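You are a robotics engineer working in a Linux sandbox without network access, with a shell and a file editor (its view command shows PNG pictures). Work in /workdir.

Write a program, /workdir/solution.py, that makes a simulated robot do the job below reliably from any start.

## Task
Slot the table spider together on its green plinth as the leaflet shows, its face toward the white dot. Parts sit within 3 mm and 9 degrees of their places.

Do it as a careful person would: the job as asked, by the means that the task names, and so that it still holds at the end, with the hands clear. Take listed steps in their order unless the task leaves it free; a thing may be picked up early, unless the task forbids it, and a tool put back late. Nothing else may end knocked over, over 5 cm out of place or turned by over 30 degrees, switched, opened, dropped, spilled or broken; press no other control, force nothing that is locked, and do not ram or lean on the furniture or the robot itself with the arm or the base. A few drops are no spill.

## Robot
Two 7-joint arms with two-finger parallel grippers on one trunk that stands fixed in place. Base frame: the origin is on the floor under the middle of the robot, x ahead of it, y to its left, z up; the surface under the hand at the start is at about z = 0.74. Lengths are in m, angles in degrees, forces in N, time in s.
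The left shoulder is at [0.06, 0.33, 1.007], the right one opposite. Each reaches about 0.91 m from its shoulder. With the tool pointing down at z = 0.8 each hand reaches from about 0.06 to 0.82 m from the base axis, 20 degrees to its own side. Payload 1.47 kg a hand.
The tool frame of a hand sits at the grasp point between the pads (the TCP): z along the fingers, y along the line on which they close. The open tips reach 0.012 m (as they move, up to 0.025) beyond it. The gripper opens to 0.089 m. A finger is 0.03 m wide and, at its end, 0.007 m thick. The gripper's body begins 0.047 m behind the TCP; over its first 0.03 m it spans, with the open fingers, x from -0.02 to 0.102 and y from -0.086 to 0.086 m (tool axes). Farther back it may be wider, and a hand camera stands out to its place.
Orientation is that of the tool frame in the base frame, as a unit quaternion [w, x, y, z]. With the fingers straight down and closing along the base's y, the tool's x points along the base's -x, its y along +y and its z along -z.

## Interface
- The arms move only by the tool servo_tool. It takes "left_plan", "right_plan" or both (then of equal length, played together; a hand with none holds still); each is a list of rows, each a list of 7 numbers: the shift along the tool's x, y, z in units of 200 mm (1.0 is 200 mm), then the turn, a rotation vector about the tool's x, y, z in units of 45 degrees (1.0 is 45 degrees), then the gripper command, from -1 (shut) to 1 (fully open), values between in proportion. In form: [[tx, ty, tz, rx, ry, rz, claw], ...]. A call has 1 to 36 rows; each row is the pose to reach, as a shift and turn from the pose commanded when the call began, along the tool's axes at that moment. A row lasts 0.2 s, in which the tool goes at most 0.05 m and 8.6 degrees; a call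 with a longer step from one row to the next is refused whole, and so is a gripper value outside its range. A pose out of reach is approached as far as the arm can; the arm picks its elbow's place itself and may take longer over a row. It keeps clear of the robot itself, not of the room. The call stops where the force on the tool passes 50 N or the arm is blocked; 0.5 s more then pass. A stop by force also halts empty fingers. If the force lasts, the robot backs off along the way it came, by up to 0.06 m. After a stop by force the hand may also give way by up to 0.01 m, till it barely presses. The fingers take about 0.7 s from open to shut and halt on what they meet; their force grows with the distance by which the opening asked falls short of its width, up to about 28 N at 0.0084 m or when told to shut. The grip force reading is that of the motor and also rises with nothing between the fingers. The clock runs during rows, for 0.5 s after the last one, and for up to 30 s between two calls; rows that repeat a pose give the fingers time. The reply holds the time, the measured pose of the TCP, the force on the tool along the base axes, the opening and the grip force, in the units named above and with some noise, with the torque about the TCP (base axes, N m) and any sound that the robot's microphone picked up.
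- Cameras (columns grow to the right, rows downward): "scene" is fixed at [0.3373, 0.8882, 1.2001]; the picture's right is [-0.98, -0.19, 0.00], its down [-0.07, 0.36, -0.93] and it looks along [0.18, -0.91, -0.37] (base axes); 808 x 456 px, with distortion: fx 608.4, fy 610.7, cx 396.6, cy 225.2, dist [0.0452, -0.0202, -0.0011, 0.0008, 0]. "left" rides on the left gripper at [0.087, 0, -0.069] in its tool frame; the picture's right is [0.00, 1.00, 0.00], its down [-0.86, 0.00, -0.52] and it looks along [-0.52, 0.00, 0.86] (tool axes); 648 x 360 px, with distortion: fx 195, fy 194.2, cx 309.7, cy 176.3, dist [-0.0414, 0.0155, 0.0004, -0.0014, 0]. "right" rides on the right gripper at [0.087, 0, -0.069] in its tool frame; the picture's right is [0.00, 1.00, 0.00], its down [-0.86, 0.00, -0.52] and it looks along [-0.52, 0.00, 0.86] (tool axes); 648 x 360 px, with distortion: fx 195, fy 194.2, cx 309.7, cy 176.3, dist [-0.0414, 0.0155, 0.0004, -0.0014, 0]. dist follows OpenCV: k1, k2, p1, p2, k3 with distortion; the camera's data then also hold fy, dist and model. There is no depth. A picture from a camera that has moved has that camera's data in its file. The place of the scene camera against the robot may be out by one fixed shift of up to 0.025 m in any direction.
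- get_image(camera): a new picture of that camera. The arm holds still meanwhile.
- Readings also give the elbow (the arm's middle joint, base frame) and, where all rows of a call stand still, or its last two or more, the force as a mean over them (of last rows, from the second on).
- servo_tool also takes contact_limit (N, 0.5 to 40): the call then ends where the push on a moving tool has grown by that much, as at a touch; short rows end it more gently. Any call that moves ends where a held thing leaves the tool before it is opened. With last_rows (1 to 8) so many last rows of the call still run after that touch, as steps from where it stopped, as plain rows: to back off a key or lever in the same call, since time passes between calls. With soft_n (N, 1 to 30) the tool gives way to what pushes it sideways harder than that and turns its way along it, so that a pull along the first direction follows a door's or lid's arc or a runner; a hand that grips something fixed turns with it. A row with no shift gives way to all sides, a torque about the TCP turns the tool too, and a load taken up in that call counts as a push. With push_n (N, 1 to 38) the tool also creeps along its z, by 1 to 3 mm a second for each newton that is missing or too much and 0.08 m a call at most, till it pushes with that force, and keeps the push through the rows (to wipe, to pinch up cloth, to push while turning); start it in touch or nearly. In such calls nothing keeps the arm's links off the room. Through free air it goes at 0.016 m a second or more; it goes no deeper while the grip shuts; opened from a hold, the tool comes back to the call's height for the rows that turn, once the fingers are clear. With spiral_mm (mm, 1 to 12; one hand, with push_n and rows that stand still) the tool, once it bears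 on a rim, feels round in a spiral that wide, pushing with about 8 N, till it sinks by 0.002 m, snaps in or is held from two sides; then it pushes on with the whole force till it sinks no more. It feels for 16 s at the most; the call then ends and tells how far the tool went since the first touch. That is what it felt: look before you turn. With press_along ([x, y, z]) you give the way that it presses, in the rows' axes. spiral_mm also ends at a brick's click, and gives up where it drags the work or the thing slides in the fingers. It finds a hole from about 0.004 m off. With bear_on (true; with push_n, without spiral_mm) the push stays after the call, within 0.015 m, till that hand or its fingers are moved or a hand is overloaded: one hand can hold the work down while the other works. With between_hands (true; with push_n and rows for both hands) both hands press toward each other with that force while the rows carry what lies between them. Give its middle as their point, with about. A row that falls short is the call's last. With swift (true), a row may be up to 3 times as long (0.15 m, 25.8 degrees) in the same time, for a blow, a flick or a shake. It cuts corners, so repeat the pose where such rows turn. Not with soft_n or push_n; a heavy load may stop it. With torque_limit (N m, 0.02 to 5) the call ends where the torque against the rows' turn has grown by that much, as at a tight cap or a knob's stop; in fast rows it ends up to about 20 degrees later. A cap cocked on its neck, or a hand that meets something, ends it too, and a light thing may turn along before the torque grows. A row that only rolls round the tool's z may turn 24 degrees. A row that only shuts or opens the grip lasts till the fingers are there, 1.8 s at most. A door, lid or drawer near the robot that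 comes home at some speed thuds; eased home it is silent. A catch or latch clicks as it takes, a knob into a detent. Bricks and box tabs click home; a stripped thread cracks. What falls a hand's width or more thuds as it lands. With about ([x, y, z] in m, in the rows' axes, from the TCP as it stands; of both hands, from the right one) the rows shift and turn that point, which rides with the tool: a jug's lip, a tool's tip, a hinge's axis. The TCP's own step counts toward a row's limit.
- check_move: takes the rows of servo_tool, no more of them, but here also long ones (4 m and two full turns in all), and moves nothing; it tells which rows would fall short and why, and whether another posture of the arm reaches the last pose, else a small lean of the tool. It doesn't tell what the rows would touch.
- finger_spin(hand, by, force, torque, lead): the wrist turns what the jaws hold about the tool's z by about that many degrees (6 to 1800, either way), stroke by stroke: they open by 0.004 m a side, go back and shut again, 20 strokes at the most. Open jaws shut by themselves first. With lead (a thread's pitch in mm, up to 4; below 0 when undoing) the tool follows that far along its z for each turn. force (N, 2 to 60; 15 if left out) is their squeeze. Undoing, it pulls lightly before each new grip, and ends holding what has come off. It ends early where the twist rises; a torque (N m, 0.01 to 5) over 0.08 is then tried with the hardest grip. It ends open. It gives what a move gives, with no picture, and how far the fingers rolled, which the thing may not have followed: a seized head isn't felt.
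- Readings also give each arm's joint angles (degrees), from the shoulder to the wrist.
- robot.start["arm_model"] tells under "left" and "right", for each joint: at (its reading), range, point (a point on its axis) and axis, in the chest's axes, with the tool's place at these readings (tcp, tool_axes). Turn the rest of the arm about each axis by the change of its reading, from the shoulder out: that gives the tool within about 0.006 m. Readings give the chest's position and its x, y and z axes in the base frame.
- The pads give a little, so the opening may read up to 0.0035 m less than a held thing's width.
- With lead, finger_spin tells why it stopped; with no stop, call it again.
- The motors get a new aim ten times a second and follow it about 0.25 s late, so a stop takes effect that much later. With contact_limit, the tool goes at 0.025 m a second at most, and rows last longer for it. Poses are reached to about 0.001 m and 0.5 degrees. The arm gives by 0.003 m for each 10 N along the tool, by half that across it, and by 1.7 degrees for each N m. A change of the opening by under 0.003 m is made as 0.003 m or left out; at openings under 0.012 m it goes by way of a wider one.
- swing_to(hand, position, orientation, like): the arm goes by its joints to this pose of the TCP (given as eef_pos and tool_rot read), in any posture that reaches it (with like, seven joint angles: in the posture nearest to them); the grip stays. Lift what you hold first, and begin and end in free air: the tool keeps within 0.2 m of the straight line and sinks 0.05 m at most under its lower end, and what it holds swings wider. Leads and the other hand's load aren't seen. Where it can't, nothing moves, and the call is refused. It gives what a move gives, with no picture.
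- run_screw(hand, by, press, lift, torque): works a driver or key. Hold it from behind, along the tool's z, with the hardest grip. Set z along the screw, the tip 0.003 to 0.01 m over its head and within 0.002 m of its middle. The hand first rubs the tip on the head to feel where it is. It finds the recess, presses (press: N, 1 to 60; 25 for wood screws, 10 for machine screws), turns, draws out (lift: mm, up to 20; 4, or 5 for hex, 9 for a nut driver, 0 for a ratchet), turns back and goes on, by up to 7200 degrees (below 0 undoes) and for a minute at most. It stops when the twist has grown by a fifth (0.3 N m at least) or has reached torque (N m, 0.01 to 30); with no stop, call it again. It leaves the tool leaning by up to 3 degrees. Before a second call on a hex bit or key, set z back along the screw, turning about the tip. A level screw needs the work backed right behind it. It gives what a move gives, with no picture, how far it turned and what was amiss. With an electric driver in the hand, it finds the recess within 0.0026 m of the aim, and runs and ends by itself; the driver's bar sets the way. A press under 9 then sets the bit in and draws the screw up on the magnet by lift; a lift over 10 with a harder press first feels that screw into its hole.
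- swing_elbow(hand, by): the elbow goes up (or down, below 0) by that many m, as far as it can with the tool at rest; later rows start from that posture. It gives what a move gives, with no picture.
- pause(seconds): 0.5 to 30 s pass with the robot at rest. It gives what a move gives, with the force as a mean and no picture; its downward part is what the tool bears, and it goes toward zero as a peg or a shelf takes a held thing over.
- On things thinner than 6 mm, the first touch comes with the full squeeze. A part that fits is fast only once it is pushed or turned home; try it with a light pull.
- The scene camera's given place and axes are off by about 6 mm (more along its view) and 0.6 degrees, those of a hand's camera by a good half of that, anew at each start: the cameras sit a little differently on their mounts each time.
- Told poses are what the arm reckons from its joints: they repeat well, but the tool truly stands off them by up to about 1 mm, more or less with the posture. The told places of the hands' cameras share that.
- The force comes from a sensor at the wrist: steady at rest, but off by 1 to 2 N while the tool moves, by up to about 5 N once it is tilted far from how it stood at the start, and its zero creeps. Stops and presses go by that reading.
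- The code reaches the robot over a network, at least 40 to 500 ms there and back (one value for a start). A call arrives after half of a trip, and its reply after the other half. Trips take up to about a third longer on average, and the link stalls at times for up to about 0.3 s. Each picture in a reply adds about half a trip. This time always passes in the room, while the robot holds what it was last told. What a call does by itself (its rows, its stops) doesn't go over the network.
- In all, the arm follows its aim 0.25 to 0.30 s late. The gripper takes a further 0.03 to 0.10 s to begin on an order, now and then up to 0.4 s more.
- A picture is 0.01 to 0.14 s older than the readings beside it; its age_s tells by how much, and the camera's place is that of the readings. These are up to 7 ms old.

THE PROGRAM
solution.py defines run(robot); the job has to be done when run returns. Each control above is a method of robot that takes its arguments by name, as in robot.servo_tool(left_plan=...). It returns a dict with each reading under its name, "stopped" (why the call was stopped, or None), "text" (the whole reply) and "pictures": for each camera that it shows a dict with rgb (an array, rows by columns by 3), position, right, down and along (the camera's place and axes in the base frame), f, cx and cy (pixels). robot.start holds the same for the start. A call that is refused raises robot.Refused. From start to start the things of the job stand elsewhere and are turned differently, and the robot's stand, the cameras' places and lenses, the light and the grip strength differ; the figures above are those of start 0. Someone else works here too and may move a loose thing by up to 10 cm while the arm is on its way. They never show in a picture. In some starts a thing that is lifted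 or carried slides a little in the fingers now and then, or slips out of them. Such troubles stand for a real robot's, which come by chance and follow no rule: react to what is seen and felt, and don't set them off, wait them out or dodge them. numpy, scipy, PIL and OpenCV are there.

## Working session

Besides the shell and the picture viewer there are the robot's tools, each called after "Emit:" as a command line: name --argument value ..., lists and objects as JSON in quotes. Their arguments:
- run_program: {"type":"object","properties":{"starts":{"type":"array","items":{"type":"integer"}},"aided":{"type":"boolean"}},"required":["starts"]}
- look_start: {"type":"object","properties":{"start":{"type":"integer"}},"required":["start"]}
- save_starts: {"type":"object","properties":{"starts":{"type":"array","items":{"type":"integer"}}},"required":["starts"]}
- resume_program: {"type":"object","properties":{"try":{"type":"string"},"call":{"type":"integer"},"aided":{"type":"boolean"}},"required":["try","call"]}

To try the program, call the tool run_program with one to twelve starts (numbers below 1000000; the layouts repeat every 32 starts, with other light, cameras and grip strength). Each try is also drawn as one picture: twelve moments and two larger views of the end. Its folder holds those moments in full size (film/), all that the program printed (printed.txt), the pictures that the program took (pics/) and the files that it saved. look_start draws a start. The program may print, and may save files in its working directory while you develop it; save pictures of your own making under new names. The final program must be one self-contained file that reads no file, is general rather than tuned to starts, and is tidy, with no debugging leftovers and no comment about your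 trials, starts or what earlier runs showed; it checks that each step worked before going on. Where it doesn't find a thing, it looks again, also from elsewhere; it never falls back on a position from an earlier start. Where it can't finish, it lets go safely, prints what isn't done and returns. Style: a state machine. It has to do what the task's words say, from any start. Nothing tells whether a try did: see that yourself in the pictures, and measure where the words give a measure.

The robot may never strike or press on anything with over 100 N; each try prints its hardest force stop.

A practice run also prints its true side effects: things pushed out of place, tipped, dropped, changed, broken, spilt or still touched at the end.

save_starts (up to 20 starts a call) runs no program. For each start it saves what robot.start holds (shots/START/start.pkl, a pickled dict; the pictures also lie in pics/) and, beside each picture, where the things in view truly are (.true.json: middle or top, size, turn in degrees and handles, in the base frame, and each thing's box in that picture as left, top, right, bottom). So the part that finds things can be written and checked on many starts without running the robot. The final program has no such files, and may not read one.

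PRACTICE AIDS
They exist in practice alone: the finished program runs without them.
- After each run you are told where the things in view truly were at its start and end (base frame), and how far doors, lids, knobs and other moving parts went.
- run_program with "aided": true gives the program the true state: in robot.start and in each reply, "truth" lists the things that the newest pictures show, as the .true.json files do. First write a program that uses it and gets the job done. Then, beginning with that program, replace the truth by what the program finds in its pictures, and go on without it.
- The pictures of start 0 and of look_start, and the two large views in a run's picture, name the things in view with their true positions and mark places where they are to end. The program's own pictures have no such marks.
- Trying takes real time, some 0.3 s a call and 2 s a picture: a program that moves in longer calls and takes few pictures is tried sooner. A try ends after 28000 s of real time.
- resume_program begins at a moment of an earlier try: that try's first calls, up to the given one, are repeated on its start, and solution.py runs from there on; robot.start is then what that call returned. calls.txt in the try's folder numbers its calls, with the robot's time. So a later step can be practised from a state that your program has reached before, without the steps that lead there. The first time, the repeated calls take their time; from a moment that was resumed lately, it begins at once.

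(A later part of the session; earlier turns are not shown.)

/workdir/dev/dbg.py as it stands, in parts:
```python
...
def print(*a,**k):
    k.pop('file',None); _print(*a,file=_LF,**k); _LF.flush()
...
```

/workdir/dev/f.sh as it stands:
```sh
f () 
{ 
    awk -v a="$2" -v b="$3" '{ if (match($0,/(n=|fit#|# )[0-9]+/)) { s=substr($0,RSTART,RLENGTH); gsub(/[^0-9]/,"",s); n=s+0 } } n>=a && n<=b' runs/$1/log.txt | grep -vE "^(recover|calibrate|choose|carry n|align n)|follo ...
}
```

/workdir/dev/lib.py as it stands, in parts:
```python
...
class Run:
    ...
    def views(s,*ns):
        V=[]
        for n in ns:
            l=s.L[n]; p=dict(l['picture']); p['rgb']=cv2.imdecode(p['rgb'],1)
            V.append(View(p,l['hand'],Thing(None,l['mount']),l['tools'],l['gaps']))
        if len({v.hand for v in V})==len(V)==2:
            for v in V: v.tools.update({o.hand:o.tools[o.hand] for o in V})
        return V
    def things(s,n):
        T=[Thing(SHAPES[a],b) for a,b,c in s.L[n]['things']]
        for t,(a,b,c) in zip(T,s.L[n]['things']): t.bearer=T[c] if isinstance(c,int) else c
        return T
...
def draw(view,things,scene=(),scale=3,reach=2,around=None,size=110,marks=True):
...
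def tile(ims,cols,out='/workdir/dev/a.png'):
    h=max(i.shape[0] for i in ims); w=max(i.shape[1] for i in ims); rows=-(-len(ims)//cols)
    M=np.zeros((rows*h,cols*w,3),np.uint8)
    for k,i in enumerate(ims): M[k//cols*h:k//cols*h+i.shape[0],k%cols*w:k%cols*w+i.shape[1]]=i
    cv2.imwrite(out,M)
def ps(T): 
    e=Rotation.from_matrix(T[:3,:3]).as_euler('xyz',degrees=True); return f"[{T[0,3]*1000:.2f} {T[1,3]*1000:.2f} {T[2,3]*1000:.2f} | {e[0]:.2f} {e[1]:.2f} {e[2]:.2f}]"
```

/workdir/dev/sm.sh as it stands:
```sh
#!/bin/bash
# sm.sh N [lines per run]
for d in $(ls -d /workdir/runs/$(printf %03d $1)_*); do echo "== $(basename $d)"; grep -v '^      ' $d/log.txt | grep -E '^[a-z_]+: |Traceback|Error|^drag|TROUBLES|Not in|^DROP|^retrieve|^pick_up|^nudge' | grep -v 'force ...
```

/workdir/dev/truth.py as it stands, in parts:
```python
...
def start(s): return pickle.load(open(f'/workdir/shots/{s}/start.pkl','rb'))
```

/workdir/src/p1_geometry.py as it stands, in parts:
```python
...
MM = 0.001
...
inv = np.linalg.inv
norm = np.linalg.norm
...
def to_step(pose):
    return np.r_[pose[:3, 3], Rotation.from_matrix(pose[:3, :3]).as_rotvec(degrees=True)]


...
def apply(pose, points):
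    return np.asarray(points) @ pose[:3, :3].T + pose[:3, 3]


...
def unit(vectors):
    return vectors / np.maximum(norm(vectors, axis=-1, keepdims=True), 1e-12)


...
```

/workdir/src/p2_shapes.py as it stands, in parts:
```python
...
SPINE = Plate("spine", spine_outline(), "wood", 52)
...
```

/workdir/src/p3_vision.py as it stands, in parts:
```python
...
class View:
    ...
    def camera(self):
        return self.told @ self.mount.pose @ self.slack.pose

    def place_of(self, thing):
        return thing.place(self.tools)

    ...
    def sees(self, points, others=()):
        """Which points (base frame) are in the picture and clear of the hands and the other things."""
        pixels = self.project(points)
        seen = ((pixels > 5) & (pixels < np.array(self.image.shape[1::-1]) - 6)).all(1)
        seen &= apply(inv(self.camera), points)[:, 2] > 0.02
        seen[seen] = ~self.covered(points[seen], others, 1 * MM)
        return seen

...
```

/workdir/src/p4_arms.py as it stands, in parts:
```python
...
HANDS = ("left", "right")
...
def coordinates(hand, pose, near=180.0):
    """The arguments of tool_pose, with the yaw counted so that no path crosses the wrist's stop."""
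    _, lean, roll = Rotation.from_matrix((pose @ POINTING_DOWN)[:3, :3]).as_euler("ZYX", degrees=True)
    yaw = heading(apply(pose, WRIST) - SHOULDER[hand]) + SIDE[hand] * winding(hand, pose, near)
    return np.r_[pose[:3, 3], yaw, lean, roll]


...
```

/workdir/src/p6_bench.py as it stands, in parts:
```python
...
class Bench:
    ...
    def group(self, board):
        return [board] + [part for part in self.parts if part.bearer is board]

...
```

```bash
cd /workdir && bash dev/sm.sh 21 16; . dev/f.sh; f 021_start8 0 400 | grep -vE "fit#.* (track|close_on)" | head -150
```

```text
== 021_start11
verify: the spine does not sit right
retrieve n=59 spine ('[740.3 -87.0 743.8 | -0.2 -0.0 -173.3]' true [0.74, -0.087, 0.78], 7.0, 0)]) 
pick_up n=59 spine right w4.0 play 12 tilt 0 then lay_down 
retrieve n=82 spine ('[773.8 -253.8 754.7 | -90.0 -0.0 139.0]' true [0.749, -0.281, 0.755], 139.0, 90)]) 
pick_up n=82 spine right w72.0 play 12 tilt 0 then hand_over 
drag n=118 small disc ('plinth', ([-0.14, 0. , 0. ])) 
seat: the medium disc stopped 17 mm over its seat
   (x4)
verify: the spine no longer stands in the plinth
search: cannot find the spine
retrieve n=466 spine ('[616.0 -87.7 753.9 | -65.2 0.1 7.1]' true [0.613, -0.055, 0.769], 7.0, 65)]) 
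pick_up n=466 spine right w25.0 play 12 tilt 25 then hand_over 
pick_up: the right hand did not arrive: it fell short
retrieve n=483 spine ('[615.7 -87.6 754.1 | -65.4 -0.1 6.9]' true [0.612, -0.055, 0.769], 7.0, 65)]) 
pick_up n=483 spine right w25.0 play 12 tilt 25 then hand_over 
pick_up: the right hand did not arrive: it fell short
retrieve n=500 spine ('[616.0 -88.1 753.8 | -65.2 0.0 7.3]' true [0.613, -0.056, 0.769], 7.0, 65)]) 
TROUBLES 31 seated 0 cpu 322
== 021_start14
drag n=45 small disc ('plinth', ([-0.07, 0. , 0. ])) 
seat: the large disc stopped 9 mm over its seat
seat: the medium disc stopped 6 mm over its seat
   (x3)
TROUBLES 4 seated 11 cpu 73
== 021_start15
drag n=23 spine ('disc rack', ([-0.02, 0. , 0. ])) 
seat: the spine stopped 7 mm over its seat
seat: the spine stopped 6 mm over its seat
seat: the spine stopped 5 mm over its seat
carry: SLIP right row 6
retrieve n=96 spine ('[691.2 -14.6 753.4 | 90.0 0.0 178.7]' true [0.691, 0.022, 0.754], 179.0, 90)]) 
pick_up n=96 spine left w72.0 play 12 tilt 0 then hand_over 
hand_over: the right hand did not arrive: it fell short
   (x4)
lay_down: there is no room to lay the spine down
   (x25)
Not in place: spine, small disc, medium disc, large disc, medium disc, small disc, short leg pair, long leg pair, long leg pair, short leg pair, face
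TROUBLES 33 seated 0 cpu 73
== 021_start2
TROUBLES 0 seated 11 cpu 50
== 021_start4
drag n=45 small disc ('plinth', ([-0.12, 0. , 0. ])) 
seat: the medium disc stopped 8 mm over its seat
carry: SLIP right row 13
retrieve n=313 face ('[542.6 -183.0 753.7 | 0.2 0.3 91.9]' true [0.542, -0.183, 0.78], -88.0, 1)]) 
pick_up n=313 face left w4.0 play 24 tilt 0 then carry 
TROUBLES 2 seated 11 cpu 72
== 021_start8
drag n=47 small disc ('plinth', ([-0.1 , 0.02, 0. ])) 
seat: the medium disc stopped 11 mm over its seat
   (x4)
seat: the small disc stopped 14 mm over its seat
align: cannot hold the small disc steady over its slot
seat: the small disc stopped 15 mm over its seat
verify: the spine no longer stands in the plinth
retrieve n=310 spine ('[577.4 -127.7 761.1 | 76.1 -10.0 174.6]' true [0.582, -0.093, 0.769], 175.0, 76)]) 
pick_up n=310 spine right w25.0 play 12 tilt 17 then hand_over 
pick_up: the right hand did not arrive: it fell short
retrieve n=327 spine ('[576.5 -128.2 761.0 | 76.1 -9.8 174.1]' true [0.581, -0.093, 0.769], 174.0, 76)]) 
pick_up n=327 spine right w72.0 play 12 tilt 17 then hand_over 
pick_up: something is in the way of the fingers at the spine
retrieve n=345 spine ('[576.0 -128.2 760.9 | 76.0 -9.8 174.7]' true [0.58, -0.093, 0.769], 175.0, 76)]) 
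pick_up n=345 spine right w72.0 play 12 tilt 17 then hand_over 
pick_up: something is in the way of the fingers at the spine
retrieve n=363 spine ('[576.2 -127.7 760.9 | 76.4 -9.6 174.9]' true [0.58, -0.093, 0.769], 175.0, 76)]) 
TROUBLES 31 seated 0 cpu 397
survey n=0 t=0.0 
 fit#2 find l+r 0.92 plinth[-5.7 -3.0 -0.0 | 0.1 -0.1 -1.0]  cam[-0.2 -0.7 -4.8 | -0.2 0.1 0.1]
 fit#2 find l+r 0.85 disc :1.00/125 mediu:0.54/89 disc rack[-0.5 0.1 -0.0 | 0.1 -0.0 -0.1]  cam[0.0 0.5 -1.5 | 0.5 0.2 0.1]
 fit#2 find l+r 0.92 leg r:0.95/215 leg rack[0.2 2.2 0.0 | -0.1 -0.0 1.1]  cam[2.6 -0.7 1.4 | -0.1 -0.1 0.1]
 fit#13 calibrate l+l+l+l 0.99 leg r:1.00/431  plinth[-3.5 -2.9 -0.2 | -0.1 0.0 0.2] leg rack[1.0 5.6 0.2 | 0.1 -0.0 0.2]
 fit#23 calibrate r+r+r+r 0.99 disc :1.00/461  plinth[-0.0 0.2 -0.4 | -0.1 -0.0 -0.1] disc rack[-0.8 7.9 0.3 | 0.0 -0.0 -0.3]
pick n=23 t=50.8 spine right cost 1.8 
 fit#37 measure r+l 0.89 spine:0.81/775 plinth[0.0 -0.0 -0.0 | 0.0 0.0 0.0]  spine[0.1 0.0 -0.1 | 0.0 0.0 0.0]
 fit#40 measure r+l 0.87 spine:0.79/804 plinth[0.0 -0.0 -0.0 | 0.0 0.0 0.0]  spine[0.1 -0.1 -0.0 | -0.0 -0.0 -0.0]
seat n=40 t=82.8 spine 
 # 41 servo_tool right [ 681.4 -151.1 828.4] [0.3, -0.7, 0.3] 0.0041 row 7 
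 # 42 servo_tool right [ 681.5 -152.4 820.1] [0.0, -0.3, -0.2] 0.0041 row 3 it sank and bears again, or is held from two sides; the commanded pose is now t ['the right to
release n=42 t=94.2 spine 
verify n=44 t=98.2 spine 
 fit#46 sits_right r+l 0.96 spine:0.94/973 plinth[-0.0 -0.1 0.0 | 0.1 -0.0 0.0]  spine[0.2 0.3 0.2 | 0.2 0.1 -0.1]
drag n=47 t=103.9 small disc ('plinth', array([-0.1 , 0.02, 0. ])) 
pick n=58 t=120.2 small disc right cost 0.0 
 fit#72 measure r+l 0.93 small:0.95/112 plinth[0.0 -0.0 -0.0 | -0.0 0.0 -0.0]  small disc[0.0 0.0 0.0 | -0.0 0.0 0.0]
 fit#75 measure r+l 0.94 small:0.91/110 plinth[-0.0 -0.0 -0.0 | 0.0 0.0 -0.0]  small disc[0.0 -0.0 0.0 | -0.0 -0.0 0.0]
seat n=75 t=147.6 small disc 
 # 76 servo_tool right [ 484. -120.1 843. ] [0.2, -0.4, 0.4] 0.0041 row 25 
release n=76 t=154.2 small disc 
verify n=78 t=158.1 small disc 
 fit#80 sits_right r+l 0.95 small:0.99/151 plinth[-0.1 -0.0 -0.1 | 0.0 -0.0 0.0]  small disc[-0.1 0.6 0.4 | 1.3 -0.6 0.1]
pick n=81 t=162.2 medium disc right cost 0.0 
 fit#95 measure r+l 0.94 mediu:0.91/174 plinth[-0.0 -0.0 -0.0 | 0.0 0.0 -0.0]  medium disc[-0.1 -0.1 0.1 | 0.2 -0.0 0.2]
 fit#98 measure r+l 0.94 mediu:0.87/186 plinth[-0.0 -0.0 -0.0 | 0.0 0.0 -0.0]  medium disc[0.0 -0.0 -0.0 | 0.0 -0.0 0.1]
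seat n=98 t=186.0 medium disc 
 # 99 servo_tool right [ 505.3 -122.3 861.1] [0.2, -0.8, 0.0] 0.0041 row 21 
seat: the medium disc stopped 11 mm over its seat
 fit#107 measure r+l 0.95 mediu:0.92/156 plinth[0.0 0.0 -0.0 | 0.0 0.0 -0.0]  medium disc[-0.0 -0.0 -0.0 | -0.0 0.0 -0.0]
 fit#110 measure r+l 0.95 mediu:0.87/166 plinth[-0.0 -0.0 -0.0 | 0.0 0.0 -0.0]  medium disc[0.1 -0.0 -0.0 | 0.0 0.0 0.1]
seat n=110 t=205.5 medium disc 
 # 111 servo_tool right [ 505.6 -122.5 851.9] [0.1, -0.7, 0.6] 0.0041 row 28 
release n=111 t=212.5 medium disc 
verify n=113 t=216.3 medium disc 
 fit#115 sits_right r+l 0.95 mediu:0.94/187 plinth[-0.1 -0.0 -0.1 | 0.0 -0.0 0.0]  medium disc[0.1 0.0 0.6 | 0.4 -0.4 -0.4]
pick n=116 t=220.4 large disc right cost 0.0 
 fit#130 measure r+l 0.94 large:0.96/131 plinth[0.0 0.0 -0.0 | 0.0 -0.0 -0.0]  large disc[-0.0 0.0 -0.0 | -0.1 -0.0 -0.1]
 fit#133 measure r+l 0.94 large:0.90/131 plinth[-0.0 -0.0 -0.0 | 0.0 0.0 -0.0]  large disc[0.1 0.0 0.0 | 0.0 -0.0 -0.0]
seat n=133 t=246.2 large disc 
release n=134 t=253.6 large disc 
verify n=136 t=257.4 large disc 
 fit#138 sits_right r+l 0.94 large:0.97/188 plinth[0.0 0.0 0.1 | -0.0 -0.1 0.0]  large disc[0.0 0.3 -0.3 | 0.5 -0.4 -0.4]
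pick n=139 t=262.1 medium disc right cost 0.0 
 fit#153 measure r+l 0.92 mediu:0.94/77 plinth[-0.0 -0.0 -0.0 | 0.0 0.0 -0.0]  medium disc[-0.0 -0.0 0.0 | -0.0 -0.0 -0.0]
 fit#156 measure r+l 0.92 mediu:0.90/106 plinth[-0.0 0.0 -0.0 | 0.0 0.0 -0.0]  medium disc[-0.0 -0.0 -0.0 | 0.1 -0.0 0.1]
 fit#159 measure r+l 0.92 mediu:0.89/121 plinth[-0.0 -0.0 -0.0 | 0.0 0.0 -0.0]  medium disc[-0.0 0.0 0.1 | 0.1 -0.0 0.1]
seat n=159 t=291.8 medium disc 
 # 160 servo_tool right [ 545. -129.4 870.4] [0.2, -0.3, -0.3] 0.0041 row 15 
seat: the medium disc stopped 20 mm over its seat
 fit#168 measure r+l 0.91 mediu:0.84/120 plinth[-0.0 -0.0 -0.0 | 0.0 0.0 -0.0]  medium disc[-0.2 0.0 0.2 | 0.0 -0.0 -0.0]
 fit#171 measure r+l 0.91 mediu:0.78/182 plinth[-0.0 -0.0 -0.0 | 0.0 0.0 -0.0]  medium disc[-0.0 -0.0 0.1 | -0.0 0.0 0.0]
seat n=171 t=314.7 medium disc 
 # 172 servo_tool right [ 545.9 -133. 872.9] [0.1, -1.0, -0.5] 0.0041 row 12 
seat: the medium disc stopped 24 mm over its seat
 fit#180 measure r+l 0.92 mediu:0.90/111 plinth[-0.0 -0.0 -0.0 | 0.0 0.0 -0.0]  medium disc[-0.0 -0.0 0.0 | 0.0 0.0 0.0]
 fit#183 measure r+l 0.92 mediu:0.84/124 plinth[-0.0 -0.0 -0.0 | 0.0 0.0 -0.0]  medium disc[0.0 -0.0 0.0 | -0.0 -0.0 0.0]
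seat n=183 t=337.3 medium disc 
 # 184 servo_tool right [ 545.5 -126.9 861.8] [-0.1, -0.9, 0.0] 0.0041 row 20 
 # 187 servo_tool right [ 546.8 -129.3 880.5] [0.1, -0.8, 0.2] 0.0041 row 7 
 # 190 servo_tool right [ 546.1 -125.8 868.6] [-0.3, -0.8, 0.4] 0.0041 row 15 
seat: the medium disc stopped 18 mm over its seat
 fit#198 measure r+l 0.91 mediu:0.84/117 plinth[-0.0 -0.0 -0.0 | 0.0 0.0 -0.0]  medium disc[-0.1 0.0 0.1 | 0.0 -0.0 -0.0]
 fit#201 measure r+l 0.91 mediu:0.80/179 plinth[-0.0 0.0 -0.0 | 0.0 0.0 -0.0]  medium disc[-0.0 -0.0 0.1 | -0.0 -0.0 0.0]
seat n=201 t=373.3 medium disc 
 # 202 servo_tool right [ 545.3 -130.1 852.4] [-0.6, -0.8, -0.5] 0.0041 row 27 
release n=202 t=380.9 medium disc 
verify n=204 t=384.7 medium disc 
 fit#206 sits_right r+l 0.92 mediu:0.89/185 plinth[-0.0 0.0 0.1 | -0.0 -0.1 0.0]  medium disc[0.1 -0.2 0.9 | 0.1 0.4 -1.1]
pick n=207 t=392.4 small disc right cost 0.0 
 fit#221 measure r+l 0.93 small:0.86/70 plinth[-0.0 -0.0 -0.0 | 0.0 -0.0 -0.0]  small disc[0.1 0.0 0.0 | -0.1 -0.0 0.0]
 fit#224 measure r+l 0.93 mediu:0.59/157 small:0.90/92 plinth[-0.0 -0.0 0.0 | 0.0 0.0 -0.0]  small disc[0.1 -0.0 0.0 | -0.1 0.0 0.0]
 fit#227 measure r+l 0.93 mediu:0.62/152 small:0.88/93 plinth[-0.0 0.0 -0.0 | 0.0 0.0 -0.0]  small disc[0.0 -0.0 0.0 | -0.1 -0.0 0.0]
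seat n=227 t=419.0 small disc 
 # 228 servo_tool right [ 564.1 -131. 856.6] [0.0, -0.7, 0.0] 0.0041 row 16 
seat: the small disc stopped 14 mm over its seat
 fit#237 measure r+l 0.92 small:0.92/109 plinth[-0.0 -0.0 -0.0 | 0.0 0.0 -0.0]  small disc[-0.0 -0.0 0.1 | -0.0 -0.0 0.0]
 fit#240 measure r+l 0.92 small:0.74/124 plinth[0.0 0.0 -0.0 | 0.0 0.0 -0.0]  small disc[-0.1 -0.0 0.1 | -0.0 -0.0 0.0]
 fit#243 measure r+l 0.93 small:0.75/122 plinth[-0.0 -0.0 -0.0 | 0.0 0.0 -0.0]  small disc[0.0 -0.0 0.2 | -0.0 0.0 0.0]
 fit#246 measure r+l 0.92 small:0.73/128 plinth[0.0 -0.0 -0.0 | 0.0 0.0 -0.0]  small disc[-0.1 -0.0 0.1 | -0.0 -0.0 -0.0]
 fit#249 measure r+l 0.93 small:0.80/118 plinth[0.0 -0.0 -0.0 | 0.0 0.0 -0.0]  small disc[-0.1 0.0 0.1 | 0.0 -0.0 -0.0]
 fit#252 measure r+l 0.93 small:0.86/113 plinth[0.0 -0.0 -0.0 | 0.0 0.0 -0.0]  small disc[-0.1 -0.0 0.1 | -0.0 -0.0 -0.0]
align: cannot hold the small disc steady over its slot
 fit#260 measure r+l 0.92 small:0.89/103 plinth[0.0 -0.0 -0.0 | 0.0 0.0 0.0]  small disc[-0.0 -0.0 0.0 | 0.0 -0.0 -0.0]
 fit#263 measure r+l 0.93 mediu:0.66/156 small:0.88/90 plinth[-0.0 0.0 0.0 | 0.0 -0.0 -0.0]  small disc[0.0 -0.0 -0.0 | -0.0 0.0 -0.0]
seat n=263 t=474.2 small disc 
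 # 264 servo_tool right [ 563.6 -131. 853.1] [-0.7, 0.0, -0.4] 0.0041 row 18 
 # 267 servo_tool right [ 563.4 -133.5 856.4] [-0.7, -0.1, 0.0] 0.0041 row 16 
 # 270 servo_tool right [ 563.7 -129.3 856.5] [-1.0, -0.4, -0.6] 0.0041 row 16 
seat: the small disc stopped 15 mm over its seat
 fit#278 measure r+l 0.77 small:0.88/114 plinth[-0.0 -0.0 -0.0 | 0.0 0.0 0.0]  small disc[0.1 0.0 0.2 | 0.0 0.0 0.0]
 fit#281 measure r+l 0.78 small:0.86/118 plinth[0.0 -0.0 -0.0 | -0.0 0.0 -0.0]  small disc[-0.1 -0.0 0.2 | 0.0 -0.0 0.0]
seat n=281 t=511.2 small disc 
 # 282 servo_tool right [ 565.9 -124.9 851.1] [0.1, -0.1, 0.1] 0.0041 row 26 
release n=282 t=518.9 small disc 
verify n=284 t=522.7 small disc 
verify: the spine no longer stands in the plinth
search n=290 t=540.7 spine 
retrieve n=310 t=587.5 spine ('[577.4 -127.7 761.1 | 76.1 -10.0 174.6]', [('spider spine', [0.582, -0.093, 0.769], 175.0, 76)]) 
pick_up n=310 t=587.5 spine right w25.0 play 12 [57.3 22.9 59.5 | -90.0 0.0 -180.0] tilt 17 then hand_over 
pick_up: the right hand did not arrive: it fell short
search n=317 t=624.2 spine 
retrieve n=327 t=639.9 spine ('[576.5 -128.2 761.0 | 76.1 -9.8 174.1]', [('spider spine', [0.581, -0.093, 0.769], 174.0, 76)]) 
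pick_up n=327 t=639.9 spine right w72.0 play 12 [18.5 15.9 36.0 | -90.0 0.0 -180.0] tilt 17 then hand_over 
 fit#332 pick_up r 0.67 spine:0.67/607 spine[-0.4 0.2 -0.6 | -0.1 -0.1 0.1]
 # 333 servo_tool right [ 569.9 -101.5 811.7] [-0.1, -0.5, 1.3] 0.0844 row 5 
pick_up: something is in the way of the fingers at the spine
search n=335 t=678.5 spine 
retrieve n=345 t=694.3 spine ('[576.0 -128.2 760.9 | 76.0 -9.8 174.7]', [('spider spine', [0.58, -0.093, 0.769], 175.0, 76)]) 
pick_up n=345 t=694.3 spine right w72.0 play 12 [22.6 15.9 36.0 | 90.0 0.0 0.0] tilt 17 then hand_over 
 fit#350 pick_up r 0.75 spine:0.75/668 spine[-0.6 0.3 -0.4 | -0.3 -0.1 0.1]
 # 351 servo_tool right [ 565. -101.3 813. ] [-0.1, -0.7, 1.3] 0.0844 row 5 
pick_up: something is in the way of the fingers at the spine
search n=353 t=729.3 spine 
retrieve n=363 t=744.9 spine ('[576.2 -127.7 760.9 | 76.4 -9.6 174.9]', [('spider spine', [0.58, -0.093, 0.769], 175.0, 76)]) 
pick_up n=363 t=744.9 spine right w72.0 play 12 [-25.2 15.9 36.0 | -90.0 0.0 -180.0] tilt 17 then hand_over 
 fit#368 pick_up r 0.61 spine:0.61/663 spine[-0.1 0.2 -0.6 | -0.1 0.0 0.3]
 # 369 servo_tool right [607.1 -98.4 778.8] [-1.0, -0.3, 1.3] 0.0844 row 13 
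hand_over n=372 t=785.0 spine gap 0.071
 # 379 servo_tool left [557.8 28. 997.5] [0.1, 0.2, -0.2] 0.0218 row 2 the held thing left the tool; the commanded pose is now the measured one ['heard: thud']
hand_over: the left hand did not arrive: row 2 the held thing left the tool; the commanded pose is now the measured one
search n=382 t=810.5 spine 
```

```bash
cd /workdir && sed -n 155,165p runs/021_start8/calls.txt | cut -c1-200; grep -E "^(158|160) " runs/021_start8/joints.txt | cut -c1-700; cat > dev/t7.py <<'E'
exec(open('/workdir/dev/lib.py').read())
R=Run('21:8'); ims=[]
for n in (159,171,183,201):
    V=R.views(n-1,n); T=R.things(n+ (0)); 
    held=[t for t in T if t.bearer in HANDS][0]
    print(n,ps(held.pose),ps(V[0].tools['right']), ps(T[0].pose))
    for v in V: ims.append(draw(v,[held],T,scale=4,around=held,size=110,marks=True))
tile(ims,4)
E
python3 dev/t7.py
```

```text
155 289.3 s get_image
156 289.5 s get_image
157 291.8 s servo_tool
158 292.0 s get_image
159 292.2 s get_image
160 296.5 s servo_tool
161 298.0 s servo_tool
162 301.0 s servo_tool
163 302.9 s servo_tool
164 303.1 s get_image
165 304.4 s servo_tool
160 servo_tool ['right_plan', 'contact_limit'] L [23.3, 4.6, 13.9, 116.2, -1.2, 59.6, -152.3] [0.4473, 0.0396, 0.9401] R [42.4, 17.5, -22.2, 112.9, 11.3, 50.8, 112.0] [0.545, -0.1294, 0.8704] ["right joints allow a turn about the tool's z of: [90.0, -300.0]", "stopped in row 15 (right hand): the force on the tool changed by as much as was asked; the commanded pose now lies on the row's line, as far along as the tool got"]
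159 [1.49 0.13 64.06 | -179.77 2.64 -0.57] [545.74 -130.50 885.33 | 179.50 2.17 -97.95] [574.65 -132.48 752.23 | 0.02 -0.20 172.99]
171 [-0.21 0.12 62.31 | -179.40 4.83 -0.96] [545.46 -134.36 882.90 | 178.97 4.74 -97.93] [574.89 -132.27 751.78 | 0.06 -0.26 173.05]
183 [-0.19 0.19 63.36 | -179.47 -0.37 -1.08] [546.60 -128.72 884.08 | 179.28 -0.15 -98.10] [575.04 -132.26 751.88 | 0.01 -0.25 173.02]
201 [-1.88 0.18 62.10 | -179.37 1.28 -1.14] [546.18 -131.98 883.17 | 179.26 1.22 -98.08] [574.92 -132.21 751.85 | -0.03 -0.23 173.06]
```

View /workdir/dev/a.png

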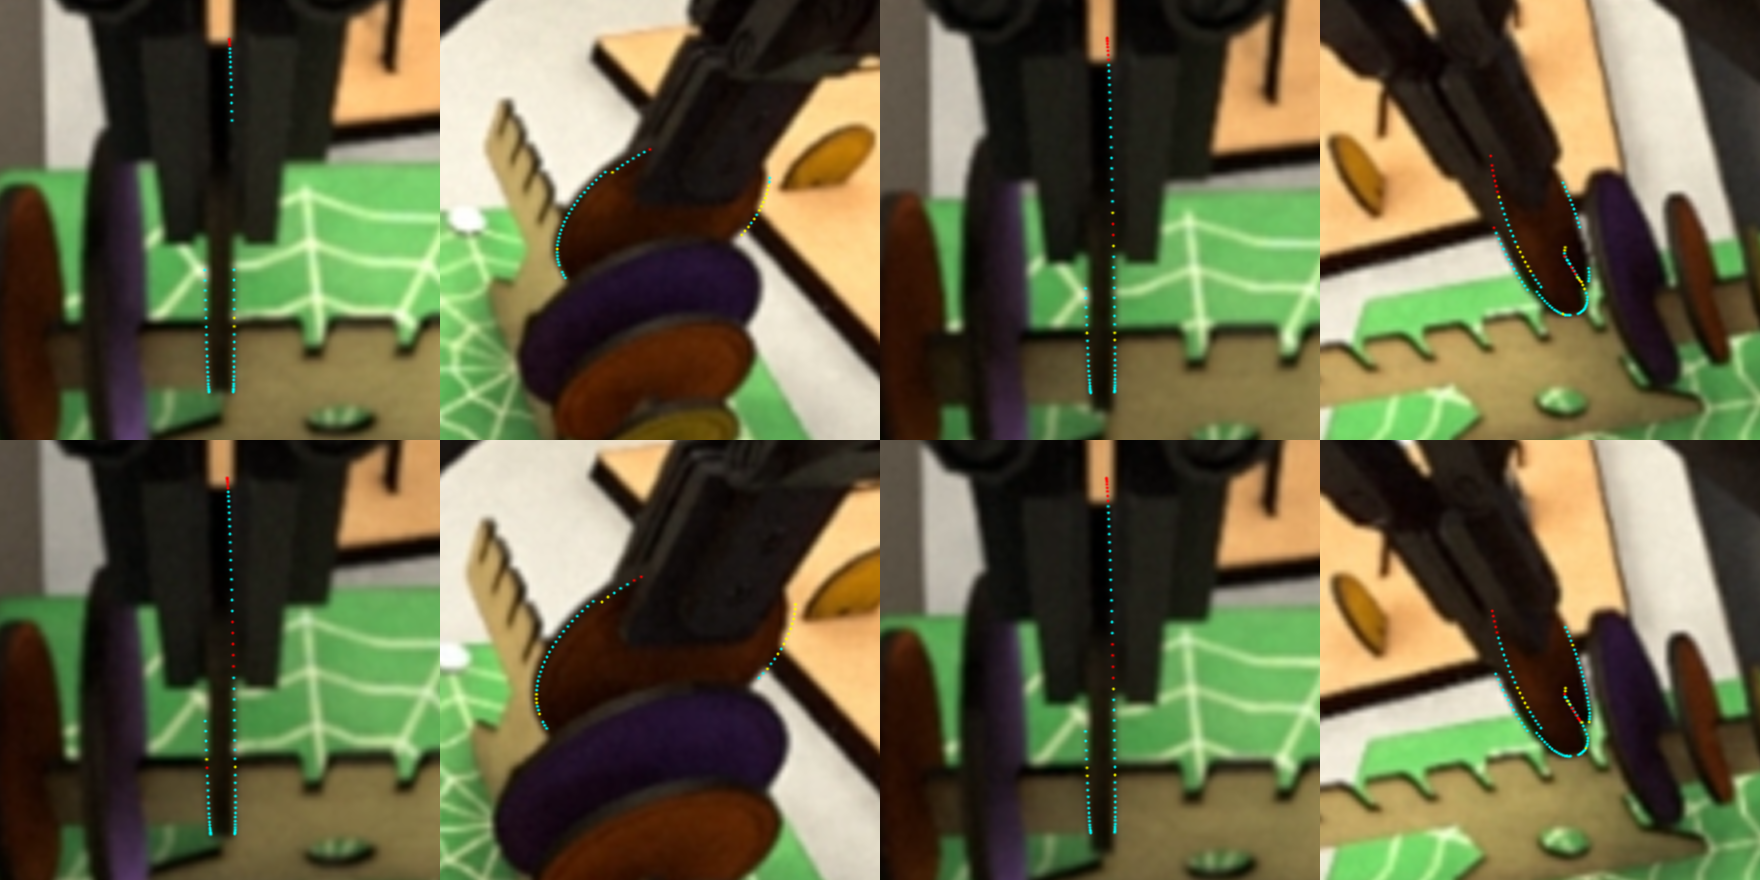

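```bash
cd /workdir && cat > dev/t8.py <<'E'
exec(open('/workdir/dev/lib.py').read())
import re,os
for k in sys.argv[1:]:
    R=Run(k); print('==',k)
    L=open(R.dir+'/log.txt').read().split('\n')
    seq=[]
    for i,l in enumerate(L):
        m=re.match(r'\s+fit#(\d+) measure',l)
        if m: seq.append(int(m.group(1)))
        if l.startswith('carry n'): seq=[]
        m=re.match(r'seat n=(\d+) t=\S+ (.*?) *$',l)
        if m:
            nxt=[x for x in L[i+1:i+12] if not x.startswith('  ')][0]
            out=''
            for n in seq:
                V=R.views(n-1,n); later=[j for j in sorted(R.L) if j>n]
                T=R.things(n); held=[t for t in T if t.bearer in HANDS][0]
                T2=R.things(later[0]) if later else T; h2=[t for t in T2 if t.bearer in HANDS]
                w=V[1]; P=held.shape
                pts=P.points[(np.abs(P.points[:,0])<4*MM)&(P.points[:,2]<P.slot_top+MM)]
                vis=w.sees(apply(w.place_of(held),pts),[t for t in T if t is not held]).mean() if len(pts) else -1
                eye=apply(inv(w.place_of(held)),w.camera[:3,3])-(0,0,P.mouth)
                e=to_step(inv(held.pose)@h2[0].pose) if h2 else None
                out+=f" | {n} vis {vis:.1f} face {abs(unit(eye)[1]):.2f} d {norm(eye)*1000:.0f}"+(f" dx {e[0]*1000:.1f} r {e[4]:.1f}" if h2 else '')
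            if P is not SPINE and (not nxt.startswith('release') or P.round): print(m.group(2)[:6],('OK' if nxt.startswith('release') else 'STOP '+re.sub(r'\D','',nxt)).ljust(7),out[:260])
E
python3 dev/t8.py 21:8 21:11 21:14 21:4 21:2
```

```text
== 21:8
small  OK       | 72 vis 1.0 face 0.85 d 302 dx -0.1 r 0.5 | 75 vis 1.0 face 0.84 d 305
medium STOP 11  | 95 vis 1.0 face 0.66 d 249 dx -0.6 r 0.0 | 98 vis 1.0 face 0.62 d 261 dx 0.1 r -0.2
medium OK       | 107 vis 1.0 face 0.62 d 267 dx -0.2 r 0.1 | 110 vis 1.0 face 0.59 d 280
large  OK       | 130 vis 1.0 face 0.80 d 257 dx -0.1 r -0.2 | 133 vis 0.4 face 0.74 d 280
medium STOP 20  | 153 vis 0.6 face 0.70 d 291 dx -0.6 r -0.2 | 156 vis 0.0 face 0.64 d 315 dx 1.8 r -2.8 | 159 vis 0.0 face 0.64 d 316 dx -0.1 r -0.1
medium STOP 24  | 168 vis 0.6 face 0.34 d 292 dx -1.5 r -2.1 | 171 vis 1.0 face 0.31 d 318 dx -0.3 r 0.3
medium STOP 18  | 180 vis 0.5 face 0.70 d 234 dx 0.2 r 4.9 | 183 vis 0.0 face 0.63 d 261 dx 0.0 r -0.2
medium OK       | 198 vis 0.6 face 0.35 d 293 dx -1.7 r -1.5 | 201 vis 1.0 face 0.32 d 317
small  STOP 14  | 221 vis 0.5 face 0.70 d 291 dx -0.2 r 0.2 | 224 vis 0.4 face 0.64 d 316 dx 1.5 r -3.9 | 227 vis 0.4 face 0.64 d 315 dx 0.3 r 0.0
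small  STOP 15  | 260 vis 0.7 face 0.70 d 291 dx 1.6 r -3.3 | 263 vis 0.4 face 0.64 d 316 dx 0.3 r 0.4
small  OK       | 278 vis 0.9 face 0.35 d 292 dx -0.8 r 1.7 | 281 vis 0.9 face 0.32 d 319
== 21:11
small  OK       | 144 vis 1.0 face 0.79 d 307 dx -0.6 r 0.7 | 147 vis 1.0 face 0.78 d 312
medium STOP 17  | 167 vis 1.0 face 0.51 d 259 dx -0.7 r -1.6 | 170 vis 1.0 face 0.48 d 271 dx 0.4 r -1.9 | 173 vis 1.0 face 0.49 d 270 dx 0.1 r 0.1
medium OK       | 182 vis 1.0 face 0.51 d 257 dx 0.0 r 1.8 | 185 vis 1.0 face 0.48 d 271
large  OK       | 205 vis 1.0 face 0.64 d 265 dx -1.5 r 1.4 | 208 vis 1.0 face 0.58 d 290 dx 0.7 r -1.8 | 211 vis 1.0 face 0.58 d 289
medium STOP 18  | 231 vis 0.4 face 0.32 d 297 dx 4.9 r -7.8 | 234 vis 1.0 face 0.30 d 323 dx -0.2 r -0.5
medium STOP 21  | 243 vis 1.0 face 0.60 d 228 dx -0.7 r -1.5 | 246 vis 1.0 face 0.52 d 262 dx -4.0 r 6.9 | 249 vis 1.0 face 0.52 d 262 dx 0.2 r 0.3
medium STOP 21  | 258 vis 0.2 face 0.34 d 296 dx 0.1 r 0.1 | 261 vis 1.0 face 0.32 d 323 dx -3.1 r 2.7 | 264 vis 1.0 face 0.31 d 323 dx -0.0 r 0.2
medium OK       | 279 vis 0.4 face 0.32 d 297 dx 0.9 r 0.3 | 282 vis 1.0 face 0.30 d 324 dx 1.1 r 2.3 | 285 vis 1.0 face 0.30 d 324
== 21:14
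small  OK       | 72 vis 1.0 face 0.85 d 305 dx -0.4 r 1.1 | 75 vis 1.0 face 0.84 d 309 dx 0.0 r 0.2 | 78 vis 1.0 face 0.84 d 308
medium OK       | 98 vis 1.0 face 0.69 d 253 dx -0.1 r -0.3 | 101 vis 1.0 face 0.65 d 266
large  STOP 9   | 121 vis 1.0 face 0.76 d 262 dx -0.1 r 0.3 | 124 vis 1.0 face 0.69 d 286 dx 0.7 r -1.7 | 127 vis 1.0 face 0.70 d 286 dx 0.2 r -0.2
large  OK       | 136 vis 0.3 face 0.72 d 294 dx -0.4 r 1.0 | 139 vis 1.0 face 0.69 d 315 dx -0.4 r 0.5 | 142 vis 1.0 face 0.68 d 314 dx -0.3 r 0.4 | 145 vis 1.0 face 0.68 d 314
medium STOP 6   | 165 vis 0.3 face 0.73 d 296 dx -0.6 r -0.4 | 168 vis 1.0 face 0.67 d 323 dx 0.6 r -1.6 | 171 vis 1.0 face 0.66 d 322 dx -0.1 r 0.5
medium STOP 5   | 180 vis 0.3 face 0.29 d 294 dx 0.3 r 0.6 | 183 vis 1.0 face 0.26 d 321 dx -1.4 r 3.9 | 186 vis 1.0 face 0.27 d 321 dx -0.4 r 0.4
medium STOP 19  | 195 vis 0.3 face 0.28 d 293 dx 2.3 r -7.6 | 198 vis 1.0 face 0.26 d 320 dx 0.6 r 0.9 | 201 vis 1.0 face 0.25 d 319 dx -0.6 r -0.4 | 204 vis 1.0 face 0.26 d 320 dx -0.1 r 0.5
medium OK       | 219 vis 0.3 face 0.29 d 295 dx -2.0 r 1.3 | 222 vis 1.0 face 0.26 d 321 dx 0.5 r 1.2 | 225 vis 1.0 face 0.26 d 320
small  OK       | 245 vis 0.3 face 0.72 d 295 dx -1.2 r -0.5 | 248 vis 1.0 face 0.67 d 323 dx 0.2 r 0.1 | 251 vis 1.0 face 0.67 d 322
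face OK       | 369 vis 1.0 face 0.68 d 253 dx 3.8 r -0.1 | 372 vis 1.0 face 0.65 d 267
== 21:4
small  OK       | 72 vis 1.0 face 0.85 d 307 dx -0.1 r 0.1 | 75 vis 1.0 face 0.84 d 310
medium OK       | 95 vis 1.0 face 0.69 d 256 dx -0.5 r -0.3 | 98 vis 1.0 face 0.65 d 269
large  OK       | 118 vis 1.0 face 0.75 d 264 dx 0.2 r -0.2 | 121 vis 1.0 face 0.70 d 288 dx 0.9 r -1.5 | 124 vis 1.0 face 0.69 d 288
medium STOP 8   | 144 vis 0.0 face 0.73 d 296 dx -0.6 r -1.8 | 147 vis 1.0 face 0.67 d 324 dx 0.9 r -0.6 | 150 vis 1.0 face 0.67 d 324 dx 0.1 r 0.0
medium OK       | 159 vis 0.0 face 0.28 d 239 dx -0.1 r -3.5 | 162 vis 1.0 face 0.25 d 267 dx -1.3 r 4.9 | 165 vis 1.0 face 0.25 d 267
small  OK       | 185 vis 0.0 face 0.73 d 298 dx -0.2 r -1.7 | 188 vis 1.0 face 0.67 d 324
face OK       | 327 vis 1.0 face 0.74 d 254 dx 2.2 r 0.4 | 330 vis 1.0 face 0.71 d 267
== 21:2
small  OK       | 62 vis 1.0 face 0.85 d 308 dx -0.5 r 0.6 | 65 vis 1.0 face 0.84 d 311
medium OK       | 85 vis 1.0 face 0.74 d 257 dx 0.3 r -0.4 | 88 vis 1.0 face 0.70 d 269
large  OK       | 108 vis 1.0 face 0.78 d 265 dx -0.5 r 0.6 | 111 vis 1.0 face 0.72 d 289
medium OK       | 131 vis 0.3 face 0.79 d 298 dx 0.0 r -0.6 | 134 vis 1.0 face 0.72 d 324
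small  OK       | 154 vis 0.3 face 0.79 d 299 dx 0.3 r 0.1 | 157 vis 1.0 face 0.72 d 324
face OK       | 277 vis 1.0 face 0.82 d 255 dx 1.1 r -0.1 | 280 vis 1.0 face 0.78 d 269 dx 0.3 r -0.2 | 283 vis 1.0 face 0.78 d 269
```

```bash
cd /workdir && cat > dev/t7.py <<'E'
exec(open('/workdir/dev/lib.py').read())
ims=[]
for k,n in (('21:14',165),('21:14',168),('21:4',144),('21:11',231),('21:8',153),('21:2',131)):
    R=Run(k); V=R.views(n-1,n); T=R.things(n); 
    held=[t for t in T if t.bearer in HANDS][0]
    w=V[1]; print(k,n,ps(w.tools[w.hand]),coordinates(w.hand,w.tools[w.hand]),ps(V[0].tools[V[0].hand]))
    ims.append(draw(w,[held],T,scale=1,marks=False))
tile(ims,3)
E
python3 dev/t7.py
```

```text
21:14 165 [476.86 144.74 940.50 | -179.90 -0.13 -175.31] [ 0.4769  0.1447  0.9405  4.6854  0.1342 -0.1021] [615.77 5.57 933.93 | 180.00 0.35 -86.69]
21:14 168 [476.86 144.74 940.50 | -179.90 -0.13 -175.32] [ 0.4769  0.1447  0.9405  4.6844  0.1339 -0.0953] [617.49 5.60 884.56 | 179.56 0.89 -86.68]
21:4 144 [463.87 177.39 940.12 | 179.77 0.01 -175.09] [ 0.4639  0.1774  0.9401  4.9107 -0.0106  0.2255] [603.12 39.95 935.90 | -179.74 0.66 -86.59]
21:11 231 [643.87 109.78 942.20 | 179.93 0.00 40.16] [  0.6439   0.1098   0.9422 220.1627  -0.001    0.0698] [642.86 -85.07 934.69 | 179.77 0.06 -83.79]
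21:8 153 [446.58 39.44 940.33 | 179.94 -0.18 169.98] [  0.4466   0.0394   0.9403 -10.0229   0.1773   0.0604] [547.91 -129.20 935.63 | 179.89 -0.31 -96.95]
21:2 131 [469.86 160.88 940.27 | 179.85 0.11 -174.78] [ 0.4699  0.1609  0.9403  5.2208 -0.1117  0.1534] [608.56 24.68 934.13 | -179.70 0.29 -94.21]
```

View /workdir/dev/a.png

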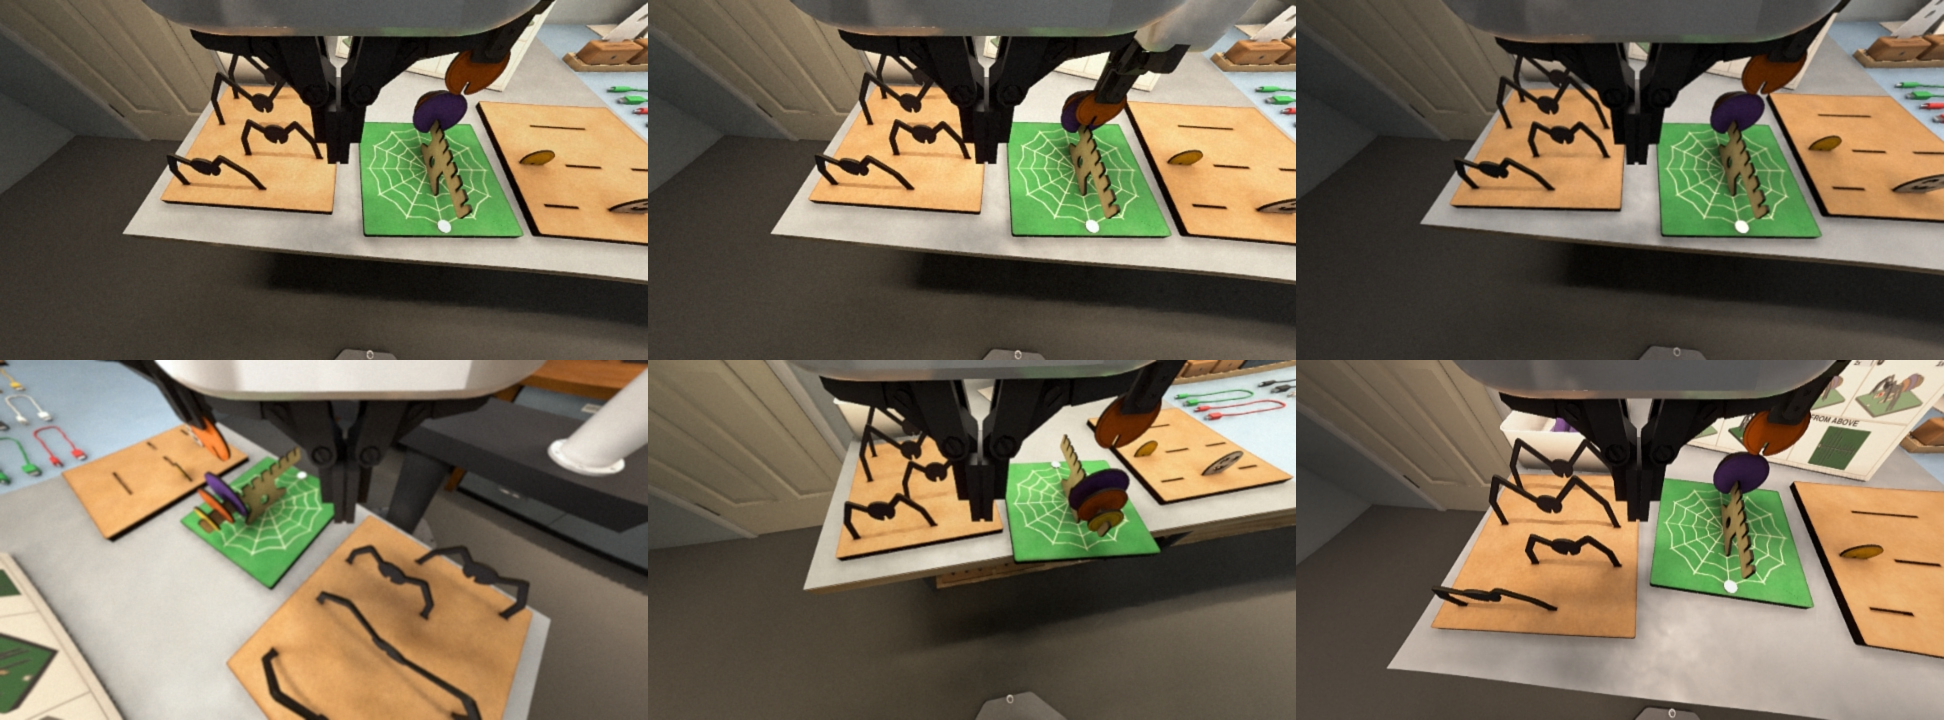

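```bash
cd /workdir && python3 - <<'E'
import pickle,glob
s=pickle.load(open(glob.glob('shots/*/start.pkl')[0],'rb'))
for j in s['arm_model']['left'] if isinstance(s['arm_model']['left'],list) else s['arm_model']['left'].items(): print(j)
print(s['arm_model']['right'])
E
for r in 021_start8 021_start11 021_start15; do echo == $r; grep -iE "short|reach|limit" runs/$r/joints.txt | grep -v "contact_limit'\]" | sed -E 's/"(left|right) joints allow[^"]*", //' | cut -c1-520 | head -4; done
```

```text
('at', [38.59, -17.34, -14.16, 115.43, -4.23, 81.42, -154.32])
('range', [[-175.0, 175.0], [-116.0, 118.0], [-175.0, 175.0], [-3.0, 181.0], [-175.0, 175.0], [-95.0, 178.0], [-175.0, 175.0]])
('point', [[0.06, 0.33, 0.0], [0.06, 0.33, 0.0], [-0.0083, 0.3845, 0.2797], [0.0377, 0.3642, 0.2949], [0.3558, 0.2176, 0.3203], [0.3558, 0.2176, 0.3203], [0.4243, 0.1846, 0.2233]])
('axis', [[0.0, 0.0, -1.0], [0.6237, 0.7817, 0.0], [0.233, -0.1859, -0.9545], [0.4223, 0.9035, -0.0729], [-0.8912, 0.4285, 0.1488], [0.4333, 0.9012, 0.0], [-0.0004, 0.0002, 1.0]])
('slides', [False, False, False, False, False, False, False])
('tcp', [0.4244, 0.1846, 0.0735])
('tool_axes', [[-1.0, 0.0001, -0.0004], [0.0001, 1.0, -0.0002], [0.0004, -0.0002, -1.0]])
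{'at': [61.93, -22.76, -23.06, 120.35, -8.84, 80.9, -138.15], 'range': [[-175.0, 175.0], [-116.0, 118.0], [-175.0, 175.0], [-3.0, 181.0], [-175.0, 175.0], [-95.0, 178.0], [-175.0, 175.0]], 'point': [[0.06, -0.33, 0.0], [0.06, -0.33, 0.0], [0.0067, -0.43, 0.2702], [0.0458, -0.4004, 0.2889], [0.3144, -0.1752, 0.3101], [0.3144, -0.1752, 0.3101], [0.3709, -0.1245, 0.2131]], 'axis': [[0.0, 0.0, 1.0], [-0.8823, 0.4706, 0.0], [-0.182, -0.3413, 0.9221], [-0.6419, 0.7517, 0.1515], [0.7348, 0.6595, -0.1587], [-0.668, 0.7442, -0.0002], [-0.0004, -0.0005, -1.0]], 'slides': [False, False, False, False, False, False, False], 'tcp': [0.3709, -0.1246, 0.0633], 'tool_axes': [[-1.0, -0.001, 0.0004], [-0.001, 1.0, -0.0005], [-0.0004, -0.0005, -1.0]]}
== 021_start8
== 021_start11
== 021_start15
108 servo_tool ['right_plan'] L [-6.4, 11.9, 34.6, 113.3, 17.8, 32.7, -136.9] [0.5828, 0.0278, 0.9755] R [-1.2, 66.4, 16.6, 19.8, 42.0, 124.3, -10.4] [0.6041, -0.1141, 1.041] ['right hand out of reach, approached as far as the arm can: row 17 (row 17: the arm is stretched; short by 0.008 m and 0.0 degrees)', "right joints allow a turn about the tool's z of: [190.0, -170.0]"]
109 servo_tool ['right_plan'] L [-6.4, 12.0, 34.6, 113.3, 17.8, 32.7, -136.9] [0.5827, 0.0277, 0.9755] R [-1.4, 66.1, 16.7, 20.2, 41.8, 124.0, -10.7] [0.6048, -0.1149, 1.0409] ['right hand out of reach, approached as far as the arm can: row 1 (row 1: the arm is stretched; short by 0.012 m and 0.0 degrees)', "right joints allow a turn about the tool's z of: [190.0, -170.0]"]
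112 servo_tool ['right_plan'] L [-6.4, 12.0, 34.6, 113.2, 17.8, 32.8, -136.9] [0.5829, 0.0279, 0.9755] R [-0.5, 65.8, 12.1, 20.2, 45.4, 124.9, -11.4] [0.6031, -0.1145, 1.0408] ['right hand out of reach, approached as far as the arm can: row 17 (row 17: the arm is stretched; short by 0.009 m and 0.0 degrees)', "right joints allow a turn about the tool's z of: [190.0, -170.0]"]
113 servo_tool ['right_plan'] L [-6.4, 12.0, 34.6, 113.2, 17.8, 32.8, -136.9] [0.5829, 0.028, 0.9756] R [-0.7, 65.2, 12.5, 21.1, 44.9, 124.5, -11.6] [0.6038, -0.1154, 1.0416] ['right hand out of reach, approached as far as the arm can: row 1 (row 1: the arm is stretched; short by 0.01 m and 0.0 degrees)', "right joints allow a turn about the tool's z of: [180.0, -170.0]"]
```

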